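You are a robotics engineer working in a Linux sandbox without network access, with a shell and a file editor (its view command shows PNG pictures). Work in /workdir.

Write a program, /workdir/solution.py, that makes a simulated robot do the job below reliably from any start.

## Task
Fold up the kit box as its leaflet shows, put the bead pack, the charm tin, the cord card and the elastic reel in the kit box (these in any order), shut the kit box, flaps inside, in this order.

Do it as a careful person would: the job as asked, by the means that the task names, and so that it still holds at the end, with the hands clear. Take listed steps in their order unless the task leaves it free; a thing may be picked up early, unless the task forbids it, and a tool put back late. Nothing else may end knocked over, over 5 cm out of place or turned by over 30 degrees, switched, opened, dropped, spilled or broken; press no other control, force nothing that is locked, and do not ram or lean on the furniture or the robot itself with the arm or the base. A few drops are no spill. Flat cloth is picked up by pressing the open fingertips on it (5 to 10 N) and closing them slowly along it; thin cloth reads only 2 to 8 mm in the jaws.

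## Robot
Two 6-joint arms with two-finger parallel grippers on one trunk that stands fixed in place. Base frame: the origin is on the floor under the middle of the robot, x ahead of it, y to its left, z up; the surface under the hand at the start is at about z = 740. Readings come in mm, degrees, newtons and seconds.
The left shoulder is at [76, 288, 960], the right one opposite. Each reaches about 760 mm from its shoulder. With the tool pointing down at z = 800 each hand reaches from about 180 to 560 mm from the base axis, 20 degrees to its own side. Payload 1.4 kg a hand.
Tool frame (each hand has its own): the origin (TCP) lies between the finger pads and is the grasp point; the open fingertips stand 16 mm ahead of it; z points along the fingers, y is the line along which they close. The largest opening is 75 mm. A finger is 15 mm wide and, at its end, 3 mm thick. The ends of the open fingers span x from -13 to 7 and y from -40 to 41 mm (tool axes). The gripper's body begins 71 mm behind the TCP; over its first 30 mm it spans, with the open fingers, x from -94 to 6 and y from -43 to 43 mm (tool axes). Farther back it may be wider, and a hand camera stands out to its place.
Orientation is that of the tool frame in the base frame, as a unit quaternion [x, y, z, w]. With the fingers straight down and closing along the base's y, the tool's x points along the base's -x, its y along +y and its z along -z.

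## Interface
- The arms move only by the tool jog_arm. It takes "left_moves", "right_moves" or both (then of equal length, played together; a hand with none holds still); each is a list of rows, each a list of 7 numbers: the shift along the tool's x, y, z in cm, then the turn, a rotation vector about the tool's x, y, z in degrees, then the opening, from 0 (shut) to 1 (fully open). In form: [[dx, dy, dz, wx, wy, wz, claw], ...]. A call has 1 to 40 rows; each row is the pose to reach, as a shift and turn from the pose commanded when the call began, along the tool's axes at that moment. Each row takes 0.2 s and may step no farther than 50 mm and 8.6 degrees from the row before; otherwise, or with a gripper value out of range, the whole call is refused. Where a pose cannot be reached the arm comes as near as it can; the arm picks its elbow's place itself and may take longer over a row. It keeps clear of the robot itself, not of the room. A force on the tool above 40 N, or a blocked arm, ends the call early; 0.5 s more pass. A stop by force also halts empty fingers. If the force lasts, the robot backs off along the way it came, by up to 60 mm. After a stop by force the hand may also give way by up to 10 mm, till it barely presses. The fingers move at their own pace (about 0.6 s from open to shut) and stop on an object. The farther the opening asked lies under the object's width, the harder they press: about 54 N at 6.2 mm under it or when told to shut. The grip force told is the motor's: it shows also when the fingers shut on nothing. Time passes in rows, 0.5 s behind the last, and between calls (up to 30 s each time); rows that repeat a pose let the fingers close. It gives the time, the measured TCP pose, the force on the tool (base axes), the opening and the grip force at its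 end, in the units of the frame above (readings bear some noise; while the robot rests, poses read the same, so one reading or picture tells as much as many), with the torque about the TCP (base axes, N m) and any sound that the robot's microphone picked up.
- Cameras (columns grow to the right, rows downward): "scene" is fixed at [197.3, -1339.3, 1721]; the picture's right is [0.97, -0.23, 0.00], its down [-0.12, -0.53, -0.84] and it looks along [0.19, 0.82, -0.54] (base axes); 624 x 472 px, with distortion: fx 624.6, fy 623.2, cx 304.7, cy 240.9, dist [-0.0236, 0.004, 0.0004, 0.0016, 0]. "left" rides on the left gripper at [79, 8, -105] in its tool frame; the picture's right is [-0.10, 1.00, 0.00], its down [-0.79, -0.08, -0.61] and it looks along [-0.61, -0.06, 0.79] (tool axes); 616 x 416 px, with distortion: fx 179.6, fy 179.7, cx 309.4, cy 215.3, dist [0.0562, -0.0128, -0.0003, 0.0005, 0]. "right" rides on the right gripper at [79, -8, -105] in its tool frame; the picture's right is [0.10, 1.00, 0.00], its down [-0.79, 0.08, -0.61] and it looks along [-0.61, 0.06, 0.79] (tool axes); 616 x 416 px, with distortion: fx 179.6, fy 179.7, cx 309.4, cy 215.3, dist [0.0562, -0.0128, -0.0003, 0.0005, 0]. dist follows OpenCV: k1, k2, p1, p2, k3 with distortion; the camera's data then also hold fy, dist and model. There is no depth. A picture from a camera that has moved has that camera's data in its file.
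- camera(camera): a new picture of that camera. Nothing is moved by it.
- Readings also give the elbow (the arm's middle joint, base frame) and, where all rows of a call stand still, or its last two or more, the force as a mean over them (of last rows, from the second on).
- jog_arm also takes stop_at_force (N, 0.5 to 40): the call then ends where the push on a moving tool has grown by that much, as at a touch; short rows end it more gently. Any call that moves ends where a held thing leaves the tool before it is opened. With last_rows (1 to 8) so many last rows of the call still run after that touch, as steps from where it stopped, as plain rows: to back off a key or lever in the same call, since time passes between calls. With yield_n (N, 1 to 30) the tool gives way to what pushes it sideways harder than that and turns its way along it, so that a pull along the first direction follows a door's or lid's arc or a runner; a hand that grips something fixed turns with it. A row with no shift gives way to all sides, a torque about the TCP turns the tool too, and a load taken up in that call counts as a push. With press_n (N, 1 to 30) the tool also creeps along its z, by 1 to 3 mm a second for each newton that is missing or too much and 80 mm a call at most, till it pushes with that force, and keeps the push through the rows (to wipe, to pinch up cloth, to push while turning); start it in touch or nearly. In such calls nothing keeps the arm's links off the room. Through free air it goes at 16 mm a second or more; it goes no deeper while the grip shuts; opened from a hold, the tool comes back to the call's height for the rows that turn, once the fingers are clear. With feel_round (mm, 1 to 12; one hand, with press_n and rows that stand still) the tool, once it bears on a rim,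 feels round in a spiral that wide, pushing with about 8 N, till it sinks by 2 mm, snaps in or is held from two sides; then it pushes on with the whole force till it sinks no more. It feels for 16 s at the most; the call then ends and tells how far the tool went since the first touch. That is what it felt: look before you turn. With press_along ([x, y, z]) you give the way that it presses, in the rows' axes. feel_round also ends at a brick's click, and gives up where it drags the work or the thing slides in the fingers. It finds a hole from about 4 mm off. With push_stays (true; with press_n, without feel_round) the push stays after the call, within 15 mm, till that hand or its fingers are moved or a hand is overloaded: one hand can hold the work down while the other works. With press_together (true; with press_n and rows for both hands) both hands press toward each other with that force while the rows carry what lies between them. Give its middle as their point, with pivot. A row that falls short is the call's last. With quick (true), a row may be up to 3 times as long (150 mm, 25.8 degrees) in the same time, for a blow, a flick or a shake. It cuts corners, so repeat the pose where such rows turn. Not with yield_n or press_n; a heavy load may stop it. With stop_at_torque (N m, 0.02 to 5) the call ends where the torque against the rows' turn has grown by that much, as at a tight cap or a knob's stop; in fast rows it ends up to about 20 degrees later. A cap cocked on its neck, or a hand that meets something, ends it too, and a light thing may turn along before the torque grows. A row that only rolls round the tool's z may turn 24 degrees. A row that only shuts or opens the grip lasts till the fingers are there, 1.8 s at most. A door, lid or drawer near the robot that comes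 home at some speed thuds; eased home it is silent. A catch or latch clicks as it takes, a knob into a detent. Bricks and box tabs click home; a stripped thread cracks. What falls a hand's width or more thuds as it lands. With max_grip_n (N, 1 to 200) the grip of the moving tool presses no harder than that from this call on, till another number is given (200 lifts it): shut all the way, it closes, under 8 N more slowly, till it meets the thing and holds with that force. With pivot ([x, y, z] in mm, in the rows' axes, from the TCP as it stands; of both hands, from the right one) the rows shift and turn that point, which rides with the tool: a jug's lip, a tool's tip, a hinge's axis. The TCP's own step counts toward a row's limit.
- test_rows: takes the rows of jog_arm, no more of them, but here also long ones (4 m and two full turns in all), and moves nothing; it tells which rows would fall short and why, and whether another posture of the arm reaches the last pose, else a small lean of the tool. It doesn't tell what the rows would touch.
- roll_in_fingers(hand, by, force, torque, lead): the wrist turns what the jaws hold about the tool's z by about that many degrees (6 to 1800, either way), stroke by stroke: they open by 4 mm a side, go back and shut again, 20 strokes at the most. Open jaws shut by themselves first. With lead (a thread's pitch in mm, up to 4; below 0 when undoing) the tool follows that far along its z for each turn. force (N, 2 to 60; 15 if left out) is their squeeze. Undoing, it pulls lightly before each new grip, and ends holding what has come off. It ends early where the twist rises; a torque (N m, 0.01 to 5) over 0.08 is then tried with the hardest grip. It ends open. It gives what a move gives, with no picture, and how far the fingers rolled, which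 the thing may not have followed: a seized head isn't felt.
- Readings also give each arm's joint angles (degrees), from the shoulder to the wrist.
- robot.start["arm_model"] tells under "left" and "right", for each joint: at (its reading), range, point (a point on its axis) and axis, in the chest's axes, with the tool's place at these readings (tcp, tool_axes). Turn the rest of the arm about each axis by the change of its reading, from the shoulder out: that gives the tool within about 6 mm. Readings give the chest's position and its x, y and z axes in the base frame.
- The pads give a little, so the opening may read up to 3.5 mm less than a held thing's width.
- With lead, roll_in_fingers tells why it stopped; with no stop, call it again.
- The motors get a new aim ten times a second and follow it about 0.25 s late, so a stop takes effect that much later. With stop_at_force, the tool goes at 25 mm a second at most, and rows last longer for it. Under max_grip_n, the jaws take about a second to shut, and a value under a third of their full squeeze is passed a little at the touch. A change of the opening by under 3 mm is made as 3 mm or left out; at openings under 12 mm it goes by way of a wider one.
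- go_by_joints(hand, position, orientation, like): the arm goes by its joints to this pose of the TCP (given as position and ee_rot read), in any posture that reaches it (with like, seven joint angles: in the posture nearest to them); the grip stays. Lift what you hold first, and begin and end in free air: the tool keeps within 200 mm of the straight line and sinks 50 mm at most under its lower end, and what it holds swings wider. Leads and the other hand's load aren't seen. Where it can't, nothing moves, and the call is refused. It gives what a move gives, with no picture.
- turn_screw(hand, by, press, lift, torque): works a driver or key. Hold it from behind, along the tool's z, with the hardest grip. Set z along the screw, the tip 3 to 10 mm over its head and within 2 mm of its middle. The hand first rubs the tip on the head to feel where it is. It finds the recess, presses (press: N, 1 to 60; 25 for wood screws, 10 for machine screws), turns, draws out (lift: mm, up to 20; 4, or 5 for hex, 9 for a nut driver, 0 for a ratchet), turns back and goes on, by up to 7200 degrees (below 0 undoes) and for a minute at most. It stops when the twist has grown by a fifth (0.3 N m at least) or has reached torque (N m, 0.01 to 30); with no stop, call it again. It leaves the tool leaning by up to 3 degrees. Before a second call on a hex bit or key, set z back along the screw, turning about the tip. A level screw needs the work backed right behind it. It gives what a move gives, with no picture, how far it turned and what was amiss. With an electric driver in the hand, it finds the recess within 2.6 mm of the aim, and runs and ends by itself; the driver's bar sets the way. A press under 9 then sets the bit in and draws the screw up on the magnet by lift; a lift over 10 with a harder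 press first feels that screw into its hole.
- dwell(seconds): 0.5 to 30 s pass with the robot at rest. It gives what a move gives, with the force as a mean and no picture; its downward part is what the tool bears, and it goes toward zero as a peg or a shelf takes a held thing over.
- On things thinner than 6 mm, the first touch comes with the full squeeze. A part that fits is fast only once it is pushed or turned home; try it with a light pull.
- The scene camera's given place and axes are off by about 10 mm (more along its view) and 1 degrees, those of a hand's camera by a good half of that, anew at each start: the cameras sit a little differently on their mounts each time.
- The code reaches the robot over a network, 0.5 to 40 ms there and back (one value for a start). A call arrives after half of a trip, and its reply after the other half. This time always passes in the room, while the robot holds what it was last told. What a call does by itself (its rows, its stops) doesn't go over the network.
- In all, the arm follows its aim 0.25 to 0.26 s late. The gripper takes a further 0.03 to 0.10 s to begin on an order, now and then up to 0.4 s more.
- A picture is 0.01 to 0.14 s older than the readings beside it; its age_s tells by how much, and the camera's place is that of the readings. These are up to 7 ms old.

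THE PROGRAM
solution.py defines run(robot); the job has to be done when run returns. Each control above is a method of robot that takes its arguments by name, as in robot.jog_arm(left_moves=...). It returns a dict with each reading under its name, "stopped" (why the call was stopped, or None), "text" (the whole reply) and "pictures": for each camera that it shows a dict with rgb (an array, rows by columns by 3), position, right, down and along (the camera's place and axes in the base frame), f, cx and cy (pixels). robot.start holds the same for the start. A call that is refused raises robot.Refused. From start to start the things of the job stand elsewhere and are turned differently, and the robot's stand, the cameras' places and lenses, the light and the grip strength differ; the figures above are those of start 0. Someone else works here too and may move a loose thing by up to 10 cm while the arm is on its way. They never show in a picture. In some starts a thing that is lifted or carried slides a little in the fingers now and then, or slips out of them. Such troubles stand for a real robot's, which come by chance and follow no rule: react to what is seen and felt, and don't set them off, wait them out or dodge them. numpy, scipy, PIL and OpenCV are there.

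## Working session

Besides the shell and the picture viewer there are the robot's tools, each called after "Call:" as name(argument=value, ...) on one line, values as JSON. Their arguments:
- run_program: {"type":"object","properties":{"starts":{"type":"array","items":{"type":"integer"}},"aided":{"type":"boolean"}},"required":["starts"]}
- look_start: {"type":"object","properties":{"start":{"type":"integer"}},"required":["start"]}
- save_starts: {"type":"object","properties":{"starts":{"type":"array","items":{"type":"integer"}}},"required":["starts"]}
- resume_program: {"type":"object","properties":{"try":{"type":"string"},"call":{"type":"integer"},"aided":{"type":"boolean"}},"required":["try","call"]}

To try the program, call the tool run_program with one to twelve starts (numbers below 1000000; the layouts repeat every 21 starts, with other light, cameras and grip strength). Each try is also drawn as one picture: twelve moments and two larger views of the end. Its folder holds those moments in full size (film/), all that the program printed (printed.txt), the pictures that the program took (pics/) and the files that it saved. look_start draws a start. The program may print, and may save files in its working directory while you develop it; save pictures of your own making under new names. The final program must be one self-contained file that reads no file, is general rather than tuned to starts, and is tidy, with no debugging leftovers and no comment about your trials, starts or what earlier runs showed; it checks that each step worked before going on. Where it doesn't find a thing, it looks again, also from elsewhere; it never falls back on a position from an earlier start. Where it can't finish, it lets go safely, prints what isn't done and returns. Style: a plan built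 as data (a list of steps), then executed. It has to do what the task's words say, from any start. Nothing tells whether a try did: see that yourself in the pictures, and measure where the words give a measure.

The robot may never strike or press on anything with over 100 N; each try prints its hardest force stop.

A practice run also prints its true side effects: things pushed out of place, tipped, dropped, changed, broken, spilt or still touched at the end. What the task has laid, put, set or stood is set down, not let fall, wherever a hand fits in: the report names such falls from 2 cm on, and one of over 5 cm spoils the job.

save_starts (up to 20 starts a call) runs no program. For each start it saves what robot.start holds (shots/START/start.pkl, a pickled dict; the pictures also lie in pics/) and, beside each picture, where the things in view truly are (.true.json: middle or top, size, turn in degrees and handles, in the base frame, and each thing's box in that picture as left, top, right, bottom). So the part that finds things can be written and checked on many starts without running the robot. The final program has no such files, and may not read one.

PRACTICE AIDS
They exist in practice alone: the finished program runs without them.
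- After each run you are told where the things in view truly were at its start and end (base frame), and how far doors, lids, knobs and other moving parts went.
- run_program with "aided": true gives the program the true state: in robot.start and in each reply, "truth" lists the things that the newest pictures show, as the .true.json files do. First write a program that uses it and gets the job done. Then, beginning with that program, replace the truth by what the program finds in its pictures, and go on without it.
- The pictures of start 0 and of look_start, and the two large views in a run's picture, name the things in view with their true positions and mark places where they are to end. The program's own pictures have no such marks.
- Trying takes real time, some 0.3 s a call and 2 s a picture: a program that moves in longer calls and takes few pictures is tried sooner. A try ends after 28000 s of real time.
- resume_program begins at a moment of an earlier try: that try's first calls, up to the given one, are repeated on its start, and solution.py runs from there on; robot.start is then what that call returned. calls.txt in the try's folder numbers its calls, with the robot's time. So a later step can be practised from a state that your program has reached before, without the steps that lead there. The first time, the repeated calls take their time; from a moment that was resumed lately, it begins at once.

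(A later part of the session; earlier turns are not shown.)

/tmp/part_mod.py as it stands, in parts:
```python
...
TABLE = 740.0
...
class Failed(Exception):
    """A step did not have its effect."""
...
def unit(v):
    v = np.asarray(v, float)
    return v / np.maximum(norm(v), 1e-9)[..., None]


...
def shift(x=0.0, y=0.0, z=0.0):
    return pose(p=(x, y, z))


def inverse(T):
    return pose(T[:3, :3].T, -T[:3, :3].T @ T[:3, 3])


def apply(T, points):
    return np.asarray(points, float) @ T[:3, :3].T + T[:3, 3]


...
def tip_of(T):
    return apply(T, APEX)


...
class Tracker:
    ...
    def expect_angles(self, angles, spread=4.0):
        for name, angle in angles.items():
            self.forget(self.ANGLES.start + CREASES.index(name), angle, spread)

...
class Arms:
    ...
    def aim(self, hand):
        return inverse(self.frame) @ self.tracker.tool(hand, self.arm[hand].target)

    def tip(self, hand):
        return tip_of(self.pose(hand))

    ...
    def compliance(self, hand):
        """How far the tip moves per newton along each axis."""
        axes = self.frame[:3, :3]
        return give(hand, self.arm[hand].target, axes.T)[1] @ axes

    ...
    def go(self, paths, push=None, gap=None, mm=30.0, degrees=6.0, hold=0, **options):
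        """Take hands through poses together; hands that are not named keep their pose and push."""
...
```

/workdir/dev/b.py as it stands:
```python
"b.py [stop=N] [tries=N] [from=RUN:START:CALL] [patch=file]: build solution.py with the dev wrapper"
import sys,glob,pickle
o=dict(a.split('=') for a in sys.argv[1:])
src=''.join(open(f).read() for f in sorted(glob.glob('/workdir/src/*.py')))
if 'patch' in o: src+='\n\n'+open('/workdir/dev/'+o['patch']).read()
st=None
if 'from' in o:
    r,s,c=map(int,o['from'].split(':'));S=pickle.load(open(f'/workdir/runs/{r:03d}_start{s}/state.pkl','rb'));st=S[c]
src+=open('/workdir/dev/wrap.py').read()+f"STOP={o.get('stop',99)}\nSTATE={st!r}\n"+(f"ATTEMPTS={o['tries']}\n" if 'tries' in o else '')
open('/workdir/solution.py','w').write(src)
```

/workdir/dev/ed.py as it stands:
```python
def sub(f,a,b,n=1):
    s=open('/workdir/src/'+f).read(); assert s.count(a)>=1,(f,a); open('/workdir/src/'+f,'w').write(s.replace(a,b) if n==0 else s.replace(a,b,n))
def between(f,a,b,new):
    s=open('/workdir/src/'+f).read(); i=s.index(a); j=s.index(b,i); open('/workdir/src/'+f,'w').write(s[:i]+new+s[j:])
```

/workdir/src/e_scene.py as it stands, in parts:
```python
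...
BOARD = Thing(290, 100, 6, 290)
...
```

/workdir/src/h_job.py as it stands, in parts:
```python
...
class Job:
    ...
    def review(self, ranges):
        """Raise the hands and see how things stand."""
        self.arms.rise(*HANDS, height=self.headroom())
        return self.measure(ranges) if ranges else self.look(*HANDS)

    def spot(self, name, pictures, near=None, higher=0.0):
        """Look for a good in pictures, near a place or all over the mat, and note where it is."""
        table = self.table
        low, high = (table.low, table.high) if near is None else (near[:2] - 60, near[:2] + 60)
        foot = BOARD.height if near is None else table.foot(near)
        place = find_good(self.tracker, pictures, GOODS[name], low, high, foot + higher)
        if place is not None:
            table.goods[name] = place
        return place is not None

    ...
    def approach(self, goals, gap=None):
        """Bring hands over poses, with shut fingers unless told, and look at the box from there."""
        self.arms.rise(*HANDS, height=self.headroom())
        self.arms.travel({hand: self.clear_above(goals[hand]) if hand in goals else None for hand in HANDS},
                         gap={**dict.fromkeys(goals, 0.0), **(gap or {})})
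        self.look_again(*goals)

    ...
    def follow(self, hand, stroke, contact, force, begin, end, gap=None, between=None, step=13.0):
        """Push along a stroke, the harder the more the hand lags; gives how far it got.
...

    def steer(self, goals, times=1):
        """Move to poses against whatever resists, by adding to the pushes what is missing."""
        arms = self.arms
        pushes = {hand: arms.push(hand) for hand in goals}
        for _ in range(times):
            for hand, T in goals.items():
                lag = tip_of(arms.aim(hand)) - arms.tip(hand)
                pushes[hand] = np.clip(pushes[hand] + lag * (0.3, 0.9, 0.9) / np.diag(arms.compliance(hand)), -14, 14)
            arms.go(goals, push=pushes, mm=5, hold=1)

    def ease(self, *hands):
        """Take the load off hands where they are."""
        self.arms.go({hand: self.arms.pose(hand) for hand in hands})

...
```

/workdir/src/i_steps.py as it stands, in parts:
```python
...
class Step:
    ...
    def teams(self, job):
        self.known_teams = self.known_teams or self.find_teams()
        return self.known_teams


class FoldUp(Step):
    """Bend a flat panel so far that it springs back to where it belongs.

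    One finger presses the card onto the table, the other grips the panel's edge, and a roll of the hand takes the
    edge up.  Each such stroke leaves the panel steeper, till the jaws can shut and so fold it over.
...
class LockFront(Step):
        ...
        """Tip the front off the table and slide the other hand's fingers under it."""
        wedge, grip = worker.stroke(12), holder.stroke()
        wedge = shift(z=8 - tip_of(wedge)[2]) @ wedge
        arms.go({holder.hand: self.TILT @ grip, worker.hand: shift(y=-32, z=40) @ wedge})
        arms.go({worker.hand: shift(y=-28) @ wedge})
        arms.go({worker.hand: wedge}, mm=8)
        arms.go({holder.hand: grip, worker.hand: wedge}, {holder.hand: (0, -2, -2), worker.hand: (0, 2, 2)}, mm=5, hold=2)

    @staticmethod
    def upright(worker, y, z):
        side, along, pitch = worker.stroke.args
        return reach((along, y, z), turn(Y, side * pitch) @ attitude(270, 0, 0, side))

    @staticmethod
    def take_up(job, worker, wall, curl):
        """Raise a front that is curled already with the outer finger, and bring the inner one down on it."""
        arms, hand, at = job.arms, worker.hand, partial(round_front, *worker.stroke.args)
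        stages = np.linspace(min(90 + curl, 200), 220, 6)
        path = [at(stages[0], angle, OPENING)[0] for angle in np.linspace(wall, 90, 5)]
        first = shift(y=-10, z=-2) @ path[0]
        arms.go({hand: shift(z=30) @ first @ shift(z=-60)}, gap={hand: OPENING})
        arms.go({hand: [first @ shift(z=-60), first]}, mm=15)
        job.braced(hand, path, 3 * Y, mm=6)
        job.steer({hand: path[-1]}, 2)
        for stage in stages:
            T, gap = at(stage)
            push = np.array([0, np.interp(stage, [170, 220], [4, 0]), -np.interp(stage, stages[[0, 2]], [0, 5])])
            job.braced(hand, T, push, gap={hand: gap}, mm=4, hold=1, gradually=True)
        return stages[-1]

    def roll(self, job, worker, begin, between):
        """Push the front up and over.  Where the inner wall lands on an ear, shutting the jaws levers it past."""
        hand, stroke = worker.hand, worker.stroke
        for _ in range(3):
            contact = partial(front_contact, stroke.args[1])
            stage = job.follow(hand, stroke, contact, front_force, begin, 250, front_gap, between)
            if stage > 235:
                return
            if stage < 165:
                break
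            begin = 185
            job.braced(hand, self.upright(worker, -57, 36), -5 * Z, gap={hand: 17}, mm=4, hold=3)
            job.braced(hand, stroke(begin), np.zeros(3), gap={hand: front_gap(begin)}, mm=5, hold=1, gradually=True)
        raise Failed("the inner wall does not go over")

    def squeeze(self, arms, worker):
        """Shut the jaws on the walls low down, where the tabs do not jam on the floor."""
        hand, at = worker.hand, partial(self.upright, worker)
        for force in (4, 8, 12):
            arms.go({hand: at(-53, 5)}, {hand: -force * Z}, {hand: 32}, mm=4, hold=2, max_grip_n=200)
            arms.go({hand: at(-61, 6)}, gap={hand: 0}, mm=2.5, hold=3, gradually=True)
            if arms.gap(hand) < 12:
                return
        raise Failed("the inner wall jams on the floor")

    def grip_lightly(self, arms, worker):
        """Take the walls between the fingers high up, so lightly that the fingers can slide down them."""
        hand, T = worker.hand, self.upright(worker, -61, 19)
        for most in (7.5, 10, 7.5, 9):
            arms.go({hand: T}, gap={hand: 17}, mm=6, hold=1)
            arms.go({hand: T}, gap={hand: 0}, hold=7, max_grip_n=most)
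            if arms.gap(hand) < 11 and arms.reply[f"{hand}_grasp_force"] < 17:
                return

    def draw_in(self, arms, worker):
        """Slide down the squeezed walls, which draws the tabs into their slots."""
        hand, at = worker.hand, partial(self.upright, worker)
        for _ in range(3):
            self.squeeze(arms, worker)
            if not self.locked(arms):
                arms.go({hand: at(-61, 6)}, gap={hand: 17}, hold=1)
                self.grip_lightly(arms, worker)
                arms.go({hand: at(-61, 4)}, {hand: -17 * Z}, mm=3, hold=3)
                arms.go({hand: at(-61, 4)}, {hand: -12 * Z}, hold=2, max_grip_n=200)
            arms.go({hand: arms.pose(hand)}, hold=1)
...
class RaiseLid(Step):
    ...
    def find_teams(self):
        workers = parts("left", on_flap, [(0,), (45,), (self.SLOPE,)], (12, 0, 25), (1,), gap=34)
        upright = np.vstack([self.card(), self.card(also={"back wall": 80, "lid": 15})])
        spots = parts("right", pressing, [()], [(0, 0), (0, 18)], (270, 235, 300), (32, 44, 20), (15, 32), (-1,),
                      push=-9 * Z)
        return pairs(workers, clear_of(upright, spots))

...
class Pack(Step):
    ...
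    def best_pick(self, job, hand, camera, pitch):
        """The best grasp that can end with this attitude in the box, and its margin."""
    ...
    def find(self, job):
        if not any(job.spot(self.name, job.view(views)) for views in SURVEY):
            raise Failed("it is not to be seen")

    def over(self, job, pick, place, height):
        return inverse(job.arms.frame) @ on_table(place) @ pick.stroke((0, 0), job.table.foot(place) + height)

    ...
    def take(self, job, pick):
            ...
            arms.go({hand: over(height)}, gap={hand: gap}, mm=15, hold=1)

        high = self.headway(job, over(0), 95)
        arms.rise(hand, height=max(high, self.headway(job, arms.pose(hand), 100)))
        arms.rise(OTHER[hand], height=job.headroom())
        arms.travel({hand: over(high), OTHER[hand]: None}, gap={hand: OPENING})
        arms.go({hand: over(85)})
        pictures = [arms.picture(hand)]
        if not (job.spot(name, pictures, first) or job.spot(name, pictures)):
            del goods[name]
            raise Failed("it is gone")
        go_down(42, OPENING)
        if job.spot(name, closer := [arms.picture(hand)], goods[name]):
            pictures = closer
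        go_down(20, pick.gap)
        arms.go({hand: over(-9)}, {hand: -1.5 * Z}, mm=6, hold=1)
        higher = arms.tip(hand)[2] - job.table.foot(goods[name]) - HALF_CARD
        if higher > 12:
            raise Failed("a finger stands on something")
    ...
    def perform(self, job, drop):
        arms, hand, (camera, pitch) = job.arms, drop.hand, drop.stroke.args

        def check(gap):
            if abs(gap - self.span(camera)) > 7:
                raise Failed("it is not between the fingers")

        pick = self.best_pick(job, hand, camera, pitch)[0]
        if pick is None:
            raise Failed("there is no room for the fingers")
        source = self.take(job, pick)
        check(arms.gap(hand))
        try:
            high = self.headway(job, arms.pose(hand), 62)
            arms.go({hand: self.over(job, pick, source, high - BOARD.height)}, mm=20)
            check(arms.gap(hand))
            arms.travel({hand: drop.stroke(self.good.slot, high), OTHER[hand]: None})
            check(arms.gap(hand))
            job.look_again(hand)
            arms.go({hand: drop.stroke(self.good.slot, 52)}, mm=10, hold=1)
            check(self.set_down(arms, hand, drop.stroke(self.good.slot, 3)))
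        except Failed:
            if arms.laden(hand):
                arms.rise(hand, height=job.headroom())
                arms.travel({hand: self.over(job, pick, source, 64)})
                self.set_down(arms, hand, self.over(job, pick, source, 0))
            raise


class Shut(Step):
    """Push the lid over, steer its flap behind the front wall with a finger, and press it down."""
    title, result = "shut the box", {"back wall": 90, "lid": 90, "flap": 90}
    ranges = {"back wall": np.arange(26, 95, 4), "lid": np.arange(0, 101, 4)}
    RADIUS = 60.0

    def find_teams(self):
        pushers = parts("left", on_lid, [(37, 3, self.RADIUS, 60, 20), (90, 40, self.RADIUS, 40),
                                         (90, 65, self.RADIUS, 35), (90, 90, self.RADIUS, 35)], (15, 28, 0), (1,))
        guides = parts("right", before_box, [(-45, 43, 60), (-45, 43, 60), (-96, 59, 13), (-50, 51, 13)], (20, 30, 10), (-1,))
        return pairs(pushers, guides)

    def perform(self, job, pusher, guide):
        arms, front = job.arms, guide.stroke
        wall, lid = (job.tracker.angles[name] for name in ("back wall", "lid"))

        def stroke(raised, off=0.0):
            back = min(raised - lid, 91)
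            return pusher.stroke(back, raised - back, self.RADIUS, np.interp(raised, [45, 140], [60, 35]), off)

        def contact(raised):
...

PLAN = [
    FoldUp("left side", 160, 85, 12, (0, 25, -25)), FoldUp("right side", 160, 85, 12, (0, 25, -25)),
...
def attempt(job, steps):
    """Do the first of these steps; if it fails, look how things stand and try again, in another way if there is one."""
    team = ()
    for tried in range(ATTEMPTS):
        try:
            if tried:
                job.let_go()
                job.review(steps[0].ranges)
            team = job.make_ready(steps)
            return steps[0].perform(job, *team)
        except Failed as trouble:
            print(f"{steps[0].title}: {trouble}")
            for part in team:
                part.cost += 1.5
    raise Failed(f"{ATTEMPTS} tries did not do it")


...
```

```bash
cd /workdir && python3 - <<'EOF'
import sys;sys.path.insert(0,'dev')
from ed import *
sub('i_steps.py','[(0,), (45,), (self.SLOPE,)], (12, 0, 25), (1,), gap=34)','[(0,), (45,), (self.SLOPE,)], (0, -35, 35), (25, 36, 10), (1,), gap=34)')
sub('i_steps.py','''[(0, 0), (0, 18)], (270, 235, 300), (32, 44, 20), (15, 32), (-1,),
                      push=-9 * Z)''','''[(35, 8), (0, 0), (0, 18)], (270, 235), (32, 20), (6, 15, 32), (-1,),
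                      push=-9 * Z)''')

# Pack
sub('h_job.py','''    def spot(self, name, pictures, near=None, higher=0.0):
        """Look for a good in pictures, near a place or all over the mat, and note where it is."""
        table = self.table
        low, high = (table.low, table.high) if near is None else (near[:2] - 60, near[:2] + 60)
        foot = BOARD.height if near is None else table.foot(near)
''','''    def spot(self, name, pictures, near=None, higher=0.0, within=60.0):
        """Look for a good in pictures, near a place or all over the mat, and note where it is."""
        table = self.table
        low, high = (table.low, table.high) if near is None else (near[:2] - within, near[:2] + within)
        foot = BOARD.height if near is None else table.foot(near)
''')
sub('i_steps.py','''        if not (job.spot(name, pictures, first) or job.spot(name, pictures)):
            del goods[name]
''','''        if not any(job.spot(name, pictures, first, within=mm) for mm in (60, 130)):
            del goods[name]
''')
EOF
cat src/e_scene.py
```

```text
# ---------------------------------------------------------------- the table and the goods

LEAFLET_HEIGHT = 320.0


@dataclass
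class Thing:
    """A flat block, or a disc if it is as long as it is wide."""
    length: float
    width: float
    height: float
    coloured: float         # the length of the part that has its colour
    colour: object = None   # tells its pixels by their tint
    slot: tuple = None      # its place in the box
    lowest: float = 3.0     # the colour shows from this height up; shiny sides mirror what is round them

    @property
    def round(self):
        return self.length == self.width

    def distance(self, points, place, length):
        """How far points lie outside its outline."""
        local = (points[..., :2] - place[:2]) @ turn(Z, place[2])[:2, :2]
        if self.round:
            return norm(local) - self.width / 2
        beyond = abs(local) - (length / 2, self.width / 2)
        return norm(np.maximum(beyond, 0)) + np.minimum(beyond.max(-1), 0)

    def match(self, votes, points, yaws):
        """The place at which its outline best parts high votes within from low ones without, and how well."""
        cell = points[1, 0, 0] - points[0, 0, 0]
        count = int((np.hypot(self.length, self.width) / 2 + 10) / cell)
        across, scores = cell * np.arange(-count, count + 1), []
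        for yaw in yaws:
            beyond = self.distance(grid(across, across), (0, 0, yaw), self.coloured).reshape(len(across), -1)
            inside = np.clip(0.5 - beyond / cell, 0, 1)
            around = (1 - inside) * (beyond < 9)
            stencil = (inside / inside.sum() - around / around.sum()) / 2
            scores.append(cv2.filter2D(votes, -1, stencil, borderType=cv2.BORDER_CONSTANT))
        score = np.max(scores)
        k, i, j = np.median(np.argwhere(np.array(scores) >= score - 0.004), 0).round().astype(int)
        return np.array([*points[i, j, :2], yaws[k]]), score


BOARD = Thing(290, 100, 6, 290)
GOODS = {
    "bead pack": Thing(58, 30, 17, 56, lambda r, b: (r > 0.08) & (b > 0.03) & (abs(b - r + 0.01) < 0.1), (-42, -25)),
    "cord card": Thing(62, 32, 17, 46, lambda r, b: (r > 0.3) & (b < -0.08) & (r + b > 0.12), (42, -25)),
    "charm tin": Thing(43, 43, 17, 43, lambda r, b: (r < b + 0.02) & (abs(r + b + 0.02) < 0.15), (-42, 25), 17),
    "elastic reel": Thing(46, 46, 16, 46, lambda r, b: (b > 0.28) & (b > r + 0.1), (42, 25)),
}


def patch(low, high, cell, height=0.0):
    """A grid of points at a height over the table."""
    xs, ys = (np.arange(a, b, cell) for a, b in zip(low, high))
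    return grid(xs, ys, [TABLE + height]).reshape(len(xs), len(ys), 3)


def from_above(tracker, pictures, masks, points, heights=(0.0,)):
    """Votes from -1 to 1 on whether masks show over points at all these heights; 0 where nothing is seen."""
    total, count = 0.0, 1e-9
    for picture, mask in zip(pictures, masks):
        camera, layer = tracker.camera(picture), np.where(tracker.own_gripper(picture), np.nan, 2.0 * mask - 1)
        values = np.min([picture.sample(layer, picture.project(camera, points + z * Z), np.nan, 1) for z in heights], 0)
        weights = np.isfinite(values) * (200 / norm(points - camera[:3, 3])) ** 3
        total, count = total + weights * np.nan_to_num(values), count + weights
    return total / count * (count > 0.02)


def find_good(tracker, pictures, good, low, high, foot):
    """The place (x, y, yaw) of a good that stands at a height within a rectangle, or None."""
    masks, yaws = [], np.arange(0, 180, 15.0)
    for picture in pictures:
        coloured = opened(good.colour(picture.red, picture.blue) & ~tracker.own_gripper(picture), 3)
        gleaming = (picture.blue > 0.06) & (picture.rgb[..., 1] > 140) & grown(opened(coloured, 7), 41)
        masks.append(~opened(~(coloured | gleaming), 15))
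    for cell in (2.0, 1.0):
        points = patch(low, high, cell, foot)
        votes = from_above(tracker, pictures, masks, points, (good.lowest, good.height))
        place, score = good.match(votes, points, [0.0] if good.round else yaws)
        low, high, yaws = place[:2] - 50, place[:2] + 50, place[2] + np.arange(-14, 15, 2.0)
    return place if score > 0.42 else None


class Table:
    """The mat, and how far points stay from what lies on it and stands round it."""

    def __init__(self, tracker, pictures):
        points = patch((100, -600), (1000, 800), 4.0)
        local = apply(inverse(tracker.box()), points)
        blank = grown(np.any([panel.covers(local) for panel in PANELS.values()], 0), 7)
        votes = from_above(tracker, pictures, [p.mat for p in pictures], points)
        mat = opened(votes > 0, 3)
        parts = ndimage.label(mat | blank)[0]
        mat &= parts == parts[blank].max()
        xs, ys = points[mat.sum(1) > 20, 0, 0], points[0, mat.sum(0) > 12, 1]
        self.low, self.high = np.array([xs[0], ys[0]]), np.array([xs[-1], ys[-1]])
        inside = ((points[..., :2] > self.low) & (points[..., :2] < self.high)).all(-1)
        self.board = BOARD.match(np.where(inside & ~blank, -votes, -1.0), points, np.arange(0, 180, 3.0))[0]
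        self.goods = {}

    def foot(self, place):
        """How high over the table a good stands at a place."""
        return BOARD.height * (BOARD.distance(place, self.board, BOARD.length) < 0)

    def from_edge(self, points):
        """How far points lie within the table's near and right edges."""
        return (points[..., :2] - self.low).min(-1) + 15

    def room(self, points, but=None):
        """The distance of points from the leaflet and the tools behind the mat, and from the goods.

        The board counts too, unless a good is left out in order to take it.
        """
        solids = [((self.high + (-30, 70) - points[..., :2]).min(-1), LEAFLET_HEIGHT)]
        solids += [(GOODS[name].distance(points, place, GOODS[name].length), self.foot(place) + GOODS[name].height)
                   for name, place in self.goods.items() if name != but]
        if not but:
            solids.append((BOARD.distance(points, self.board, BOARD.length), BOARD.height))
        aside = np.array([solid[0] for solid in solids])
        above = np.array([points[..., 2] - TABLE - solid[1] for solid in solids])
        return np.where((aside > 0) & (above > 0), np.hypot(aside, above), np.maximum(aside, above)).min(0)
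```

```bash
cd /workdir && python3 - <<'EOF'
import sys;sys.path.insert(0,'dev')
from ed import *
between('h_job.py','    def steer(','    def ease(','''    def steer(self, goals, times=1, most=(14, 14, 14), ahead=None):
        """Move to poses against whatever resists, by adding to the pushes what is missing and what lies ahead."""
        arms = self.arms
        pushes = {hand: arms.push(hand) + (ahead or {}).get(hand, 0.0) for hand in goals}
        for _ in range(times):
            for hand in goals:
                lag = tip_of(arms.aim(hand)) - arms.tip(hand)
                missing = lag * (0.3, 0.9, 0.9) / np.diag(arms.compliance(hand))
                pushes[hand] = np.clip(pushes[hand] + missing, np.negative(most), most)
            arms.go(goals, push=pushes, mm=5, hold=1)

''')
sub('i_steps.py','''        return self.known_teams

''','''        return self.known_teams

    def take_stock(self, job):
        """See how things stand after a failure."""
        job.review(self.ranges)

''')
sub('i_steps.py','''                job.review(steps[0].ranges)
''','''                steps[0].take_stock(job)
''')
sub('i_steps.py','''    def over(self, job, pick''','''    def take_stock(self, job):
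        job.review({})
        job.table.goods.pop(self.name, None)
        self.find(job)

    def over(self, job, pick''')
sub('i_steps.py','''        pick = self.best_pick(job, hand, camera, pitch)[0]
        if pick is None:''','''        if (abs(apply(inverse(arms.frame), [*job.table.goods[self.name][:2], TABLE])) < (85, 52, 1)).all():
            del job.table.goods[self.name]      # it has slipped into the box
            return
        pick = self.best_pick(job, hand, camera, pitch)[0]
        if pick is None:''')
between('i_steps.py','''    def perform(self, job, pusher, guide):''','PLAN = [','''    @staticmethod
    def tuck(job, stroke, front, depth):
        """Sweep the flap in with the right finger and slide it down that finger; gives whether the lid went home."""
        arms, steer = job.arms, partial(job.steer, most=(4, 7, 9))
        arms.go({"right": front(-98, 59, 13)}, mm=12)
        arms.go({"left": stroke(157)}, push={"left": (0, -1, -2)}, mm=5)
        steer({"left": stroke(159), "right": front(-94, 59, 13)}, 2)
        for y, z, more in ((-78, 59, 0), (-72, 56, 0.4), (-66, 54, 0.6), (-60, 52, 0.6), (-55, 51, 0.5)):
            steer({"left": stroke(158), "right": front(y, z, 13)}, ahead={"right": more * Y})
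        for _ in range(5):
            steer({"right": front(depth - 50, 51, 13)})
            if arms.tip("right")[1] > depth - 53:
                break
        for raised in (162, 166, 169, 171, 171, 171):
            steer({"left": stroke(raised), "right": front(depth - 51, 51, 13)})
            if arms.tip("right")[1] < -59:
                break
            if arms.tip("left")[2] < 62.5:
                arms.go({"left": stroke(174), "right": front(-80, 56, 13)}, push={"left": (0, -2, -5)}, mm=8)
                steer({"left": stroke(179)}, 3, most=(2, 2.5, 8))
                return arms.tip("left")[2] < 50.5
        return False

    def perform(self, job, pusher, guide):
        arms, tracker, front = job.arms, job.tracker, guide.stroke
        wall, lid = tracker.angles["back wall"], tracker.angles["lid"]

        def stroke(raised, off=0.0):
            back = min(raised - lid, 91)
            return pusher.stroke(back, raised - back, self.RADIUS, np.interp(raised, [45, 140], [60, 35]), off)

        def contact(raised):
            return tip_of(stroke(raised)), unit(tip_of(stroke(raised + 4)) - tip_of(stroke(raised - 4)))

        behind = stroke(wall + lid, 14)
        job.approach({"left": shift(y=85) @ behind, "right": front(-45, 43, 60)})
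        arms.go({"left": shift(y=70, z=25) @ behind, "right": front(-45, 52, 60)})
        arms.go({"right": front(-45, 43, 60)}, push={"right": (0, 1, -12)}, mm=5, hold=2)
        arms.go({"left": behind}, mm=15)
        tracker.expect_angles(self.SPRUNG)
        if job.follow("left", stroke, contact, lambda raised: 2.0, wall + lid, 153, step=15) < 145:
            raise Failed("the wings do not go in")
        arms.go({"left": stroke(154), "right": front(-45, 48, 60)}, push={"left": (0, -1.2, -2.5)})
        job.steer({"left": stroke(154), "right": front(-47, 54, 60)}, 2)
        arms.go({"right": [front(-75, 60, 60), front(-100, 64, 45)]}, mm=12, push={"right": arms.push("right")})
        if not any(self.tuck(job, stroke, front, depth) for depth in (0, 2, 4)):
            raise Failed("the flap does not go in")
        job.ease("left")
        tracker.expect_angles(self.result)
        try:
            angles = job.review(self.ranges)
            if angles["back wall"] + angles["lid"] < 170:
                raise Failed("the lid stands open")
        except Failed:
            tracker.expect_angles(self.SPRUNG)
            raise


''')
sub('i_steps.py','''    RADIUS = 60.0
''','''    RADIUS, SPRUNG = 60.0, {"back wall": 50, "lid": 48, "flap": 58}     # where it is pushed; how it stands if let go
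''')
sub('i_steps.py','''(-50, 51, 13)], (20, 30, 10), (-1,))''','''(-50, 51, 13)], (14, 22, 30), (-1,))''')
EOF
python3 dev/t_plan.py 0 5 12 16 2>&1 | cut -c1-330
```

```text
0 ls8 >383,66,-89 rs10 lbe11 lfe10 rbe11 rfe11 >473,126,0 lfw10 f7 lw7 >518,21,75 rw11 >473,36,-6 l9 bp9 cc9 ct11 er10 shut11 33s
5 ls11 >380,278,-113 rs8 lbe8 >395,143,-76 lfe10 rbe10 rfe10 >380,263,21 lfw7 f7 >395,323,-23 lw11 >365,428,-113 rw10 >380,158,-16 l10 bp10 cc10 ct10 er10 shut11 34s
12 >461,176,-85 ls10 >416,251,-108 rs7 lbe8 >401,131,-78 lfe10 rbe10 rfe10 >461,176,11 lfw9 f9 >431,266,-25 lw11 >431,326,-153 rw11 >446,86,-25 l11 bp10 cc10 ct10 er10 shut11 41s
16 >390,259,-95 >390,248,-88 ls8 >360,278,-110 rs8 lbe9 >405,173,-73 lfe10 >360,158,-73 rbe10 rfe10 >360,263,16 lfw10 >510,203,46 f11 lw11 >480,173,76 rw8 >390,143,-5 l10 bp10 cc9 ct10 er10 shut11 54s
```

```bash
cd /workdir && python3 - <<'EOF'
import sys;sys.path.insert(0,'dev')
from ed import *
sub('i_steps.py','''        """See how things stand after a failure."""
        job.review(self.ranges)
''','''        """See how things stand after a failure; gives whether the step is done after all."""
        job.review(self.ranges)
        return False
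''')
sub('i_steps.py','''                steps[0].take_stock(job)
''','''                if steps[0].take_stock(job):
                    return
''')
sub('i_steps.py','''        job.review({})
        job.table.goods.pop(self.name, None)
        self.find(job)
''','''        goods = job.table.goods
        job.review({})
        goods.pop(self.name, None)
        self.find(job)
        inside = (abs(apply(inverse(job.arms.frame), [*goods[self.name][:2], TABLE])) < (85, 52, 1)).all()
        if inside:
            del goods[self.name]
        return inside
''')
sub('i_steps.py','''        if (abs(apply(inverse(arms.frame), [*job.table.goods[self.name][:2], TABLE])) < (85, 52, 1)).all():
            del job.table.goods[self.name]      # it has slipped into the box
            return
''','')
sub('i_steps.py','''        try:
            angles = job.review(self.ranges)
            if angles["back wall"] + angles["lid"] < 170:
                raise''','''        try:
            if not self.take_stock(job):
                raise''')
sub('i_steps.py','''    @staticmethod
    def tuck(''','''    def take_stock(self, job):
        angles = job.review(self.ranges)
        return angles["back wall"] + angles["lid"] >= 174

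    @staticmethod
    def tuck(''')
EOF
python3 dev/b.py stop=7 from=79:135:$(grep -A30 "== 6" runs/079_start135/log.txt | grep -o "team@[0-9]*" | head -1 | cut -d@ -f2); grep -A30 "== 6" runs/079_start135/log.txt | grep "team@" | head -1
```

```text
   team@182 [('r', [-1, 35, 25]), ('l', ['left', 90, 15, 42])] margin 6
```

```bash
cd /workdir && ls && wc -l src/*.py
```

```text
dev
log.txt
pics
runs
shots
solution.py
src
start0
v
   234 src/a_geometry.py
   128 src/b_card.py
   384 src/c_vision.py
   247 src/d_motion.py
   125 src/e_scene.py
   161 src/f_planner.py
   132 src/g_strokes.py
   261 src/h_job.py
   601 src/i_steps.py
  2273 total
```

Call:
resume_program(try="079_start135", call=182, aided=true)

```text
start 135: the program ran to its end; ended at 355 s after 42 calls; force stops 0; side effects: none; picture: runs/080_start135/film.png
truly, at the start (base frame, mm): kit box middle [480.0, -1.0, 741.0], turned -26.0 degrees; bead pack middle [469.0, -234.0, 754.0], turned -99.0 degrees; kit box inside top [481.0, 1.0, 743.0], turned -26.0 degrees; charm tin middle [538.0, -244.0, 754.0], turned -99.0 degrees; cord card middle [613.0, -256.0, 754.0], turned -99.0 degrees; elastic reel middle [687.0, -267.0, 754.0], turned -99.0 degrees; kit box left front ear middle [336.0, -29.0, 741.0], turned to -0.0 degrees (shut 90.0, open 0.0); kit box left side middle [374.0, 51.0, 741.0], turned to 0.0 degrees (shut 90.0, open 0.0); kit box left back ear middle [411.0, 127.0, 741.0], turned to 0.0 degrees (shut 90.0, open 0.0); kit box inner wall middle [422.0, -122.0, 741.0], turned to 0.0 degrees (shut 90.0, open 0.0); kit box front wall middle [443.0, -78.0, 741.0], turned to -0.0 degrees (shut 90.0, open 0.0); kit box wall top middle [432.0, -100.0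, 741.0], turned to -0.0 degrees (shut 90.0, open 0.0); kit box left lid wing middle [456.0, 198.0, 741.0], turned to 0.0 degrees (shut 90.0, open 0.0); kit box back wall middle [517.0, 77.0, 741.0], turned to -0.0 degrees (shut 90.0, open 0.0); beige goods board middle [578.0, -251.0, 743.0], turned -99.0 degrees; kit box right front ear middle [548.0, -131.0, 741.0], turned to -0.0 degrees (shut 90.0, open 0.0)
truly, at the end (base frame, mm): kit box middle [471.0, 80.0, 742.0], turned -6.0 degrees; bead pack middle [469.0, -234.0, 754.0], turned -99.0 degrees; kit box inside top [471.0, 82.0, 743.0], turned -6.0 degrees; charm tin middle [538.0, -244.0, 754.0], turned -99.0 degrees; cord card middle [613.0, -256.0, 754.0], turned -99.0 degrees; elastic reel middle [687.0, -267.0, 754.0], turned -99.0 degrees; kit box wall top middle [465.0, 20.0, 785.0], turned to 82.3 degrees (shut 90.0, open 0.0); kit box inner wall middle [465.0, 24.0, 764.0], turned to 96.6 degrees (shut 90.0, open 0.0); kit box front wall middle [465.0, 16.0, 763.0], turned to 89.4 degrees (shut 90.0, open 0.0); kit box left side middle [375.0, 90.0, 763.0], turned to 89.8 degrees (shut 90.0, open 0.0); kit box left back ear middle [405.0, 148.0, 763.0], turned to 89.6 degrees (shut 90.0, open 0.0); kit box left front ear middle [396.0, 27.0, 763.0], turned to 89.5 degrees (shut 90.0, open 0.0); kit box right side middle [567.0, 71.0, 763.0], turned to 88.6 degrees (shut 90.0, open 0.0); kit box back wall middle [479.0, 166.0, 742.0], turned to -0.1 degrees (shut 90.0, open 0.0); kit box right back ear middle [549.0, 134.0, 764.0], turned to 89.1 degrees (shut 90.0, open 0.0); kit box left lid wing middle [380.0, 259.0, 742.0], turned to 0.6 degrees (shut 90.0, open 0.0)
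truly, parts that move: kit box left front ear turns from 90 (shut) to 0 (open) degrees: -0 at the start, -13.8 to 165.4 on the way, 89.5 at the end; kit box left side turns from 90 (shut) to 0 (open) degrees: 0 at the start, 0 to 141 on the way, 89.8 at the end; kit box left back ear turns from 90 (shut) to 0 (open) degrees: 0 at the start, -13.8 to 171.3 on the way, 89.6 at the end; kit box inner wall turns from 90 (shut) to 0 (open) degrees: 0 at the start, 0 to 105.9 on the way, 96.6 at the end; kit box front wall turns from 90 (shut) to 0 (open) degrees: -0 at the start, -0 to 91.5 on the way, 89.4 at the end; kit box wall top turns from 90 (shut) to 0 (open) degrees: -0 at the start, -0 to 98.2 on the way, 82.3 at the end; kit box left lid wing turns from 90 (shut) to 0 (open) degrees: 0 at the start, 0 to 0.6 on the way, 0.6 at the end; kit box back wall turns from 90 (shut) to 0 (open) degrees: -0 at the start, -0.2 to 1 on the way, -0.1 at the end
```

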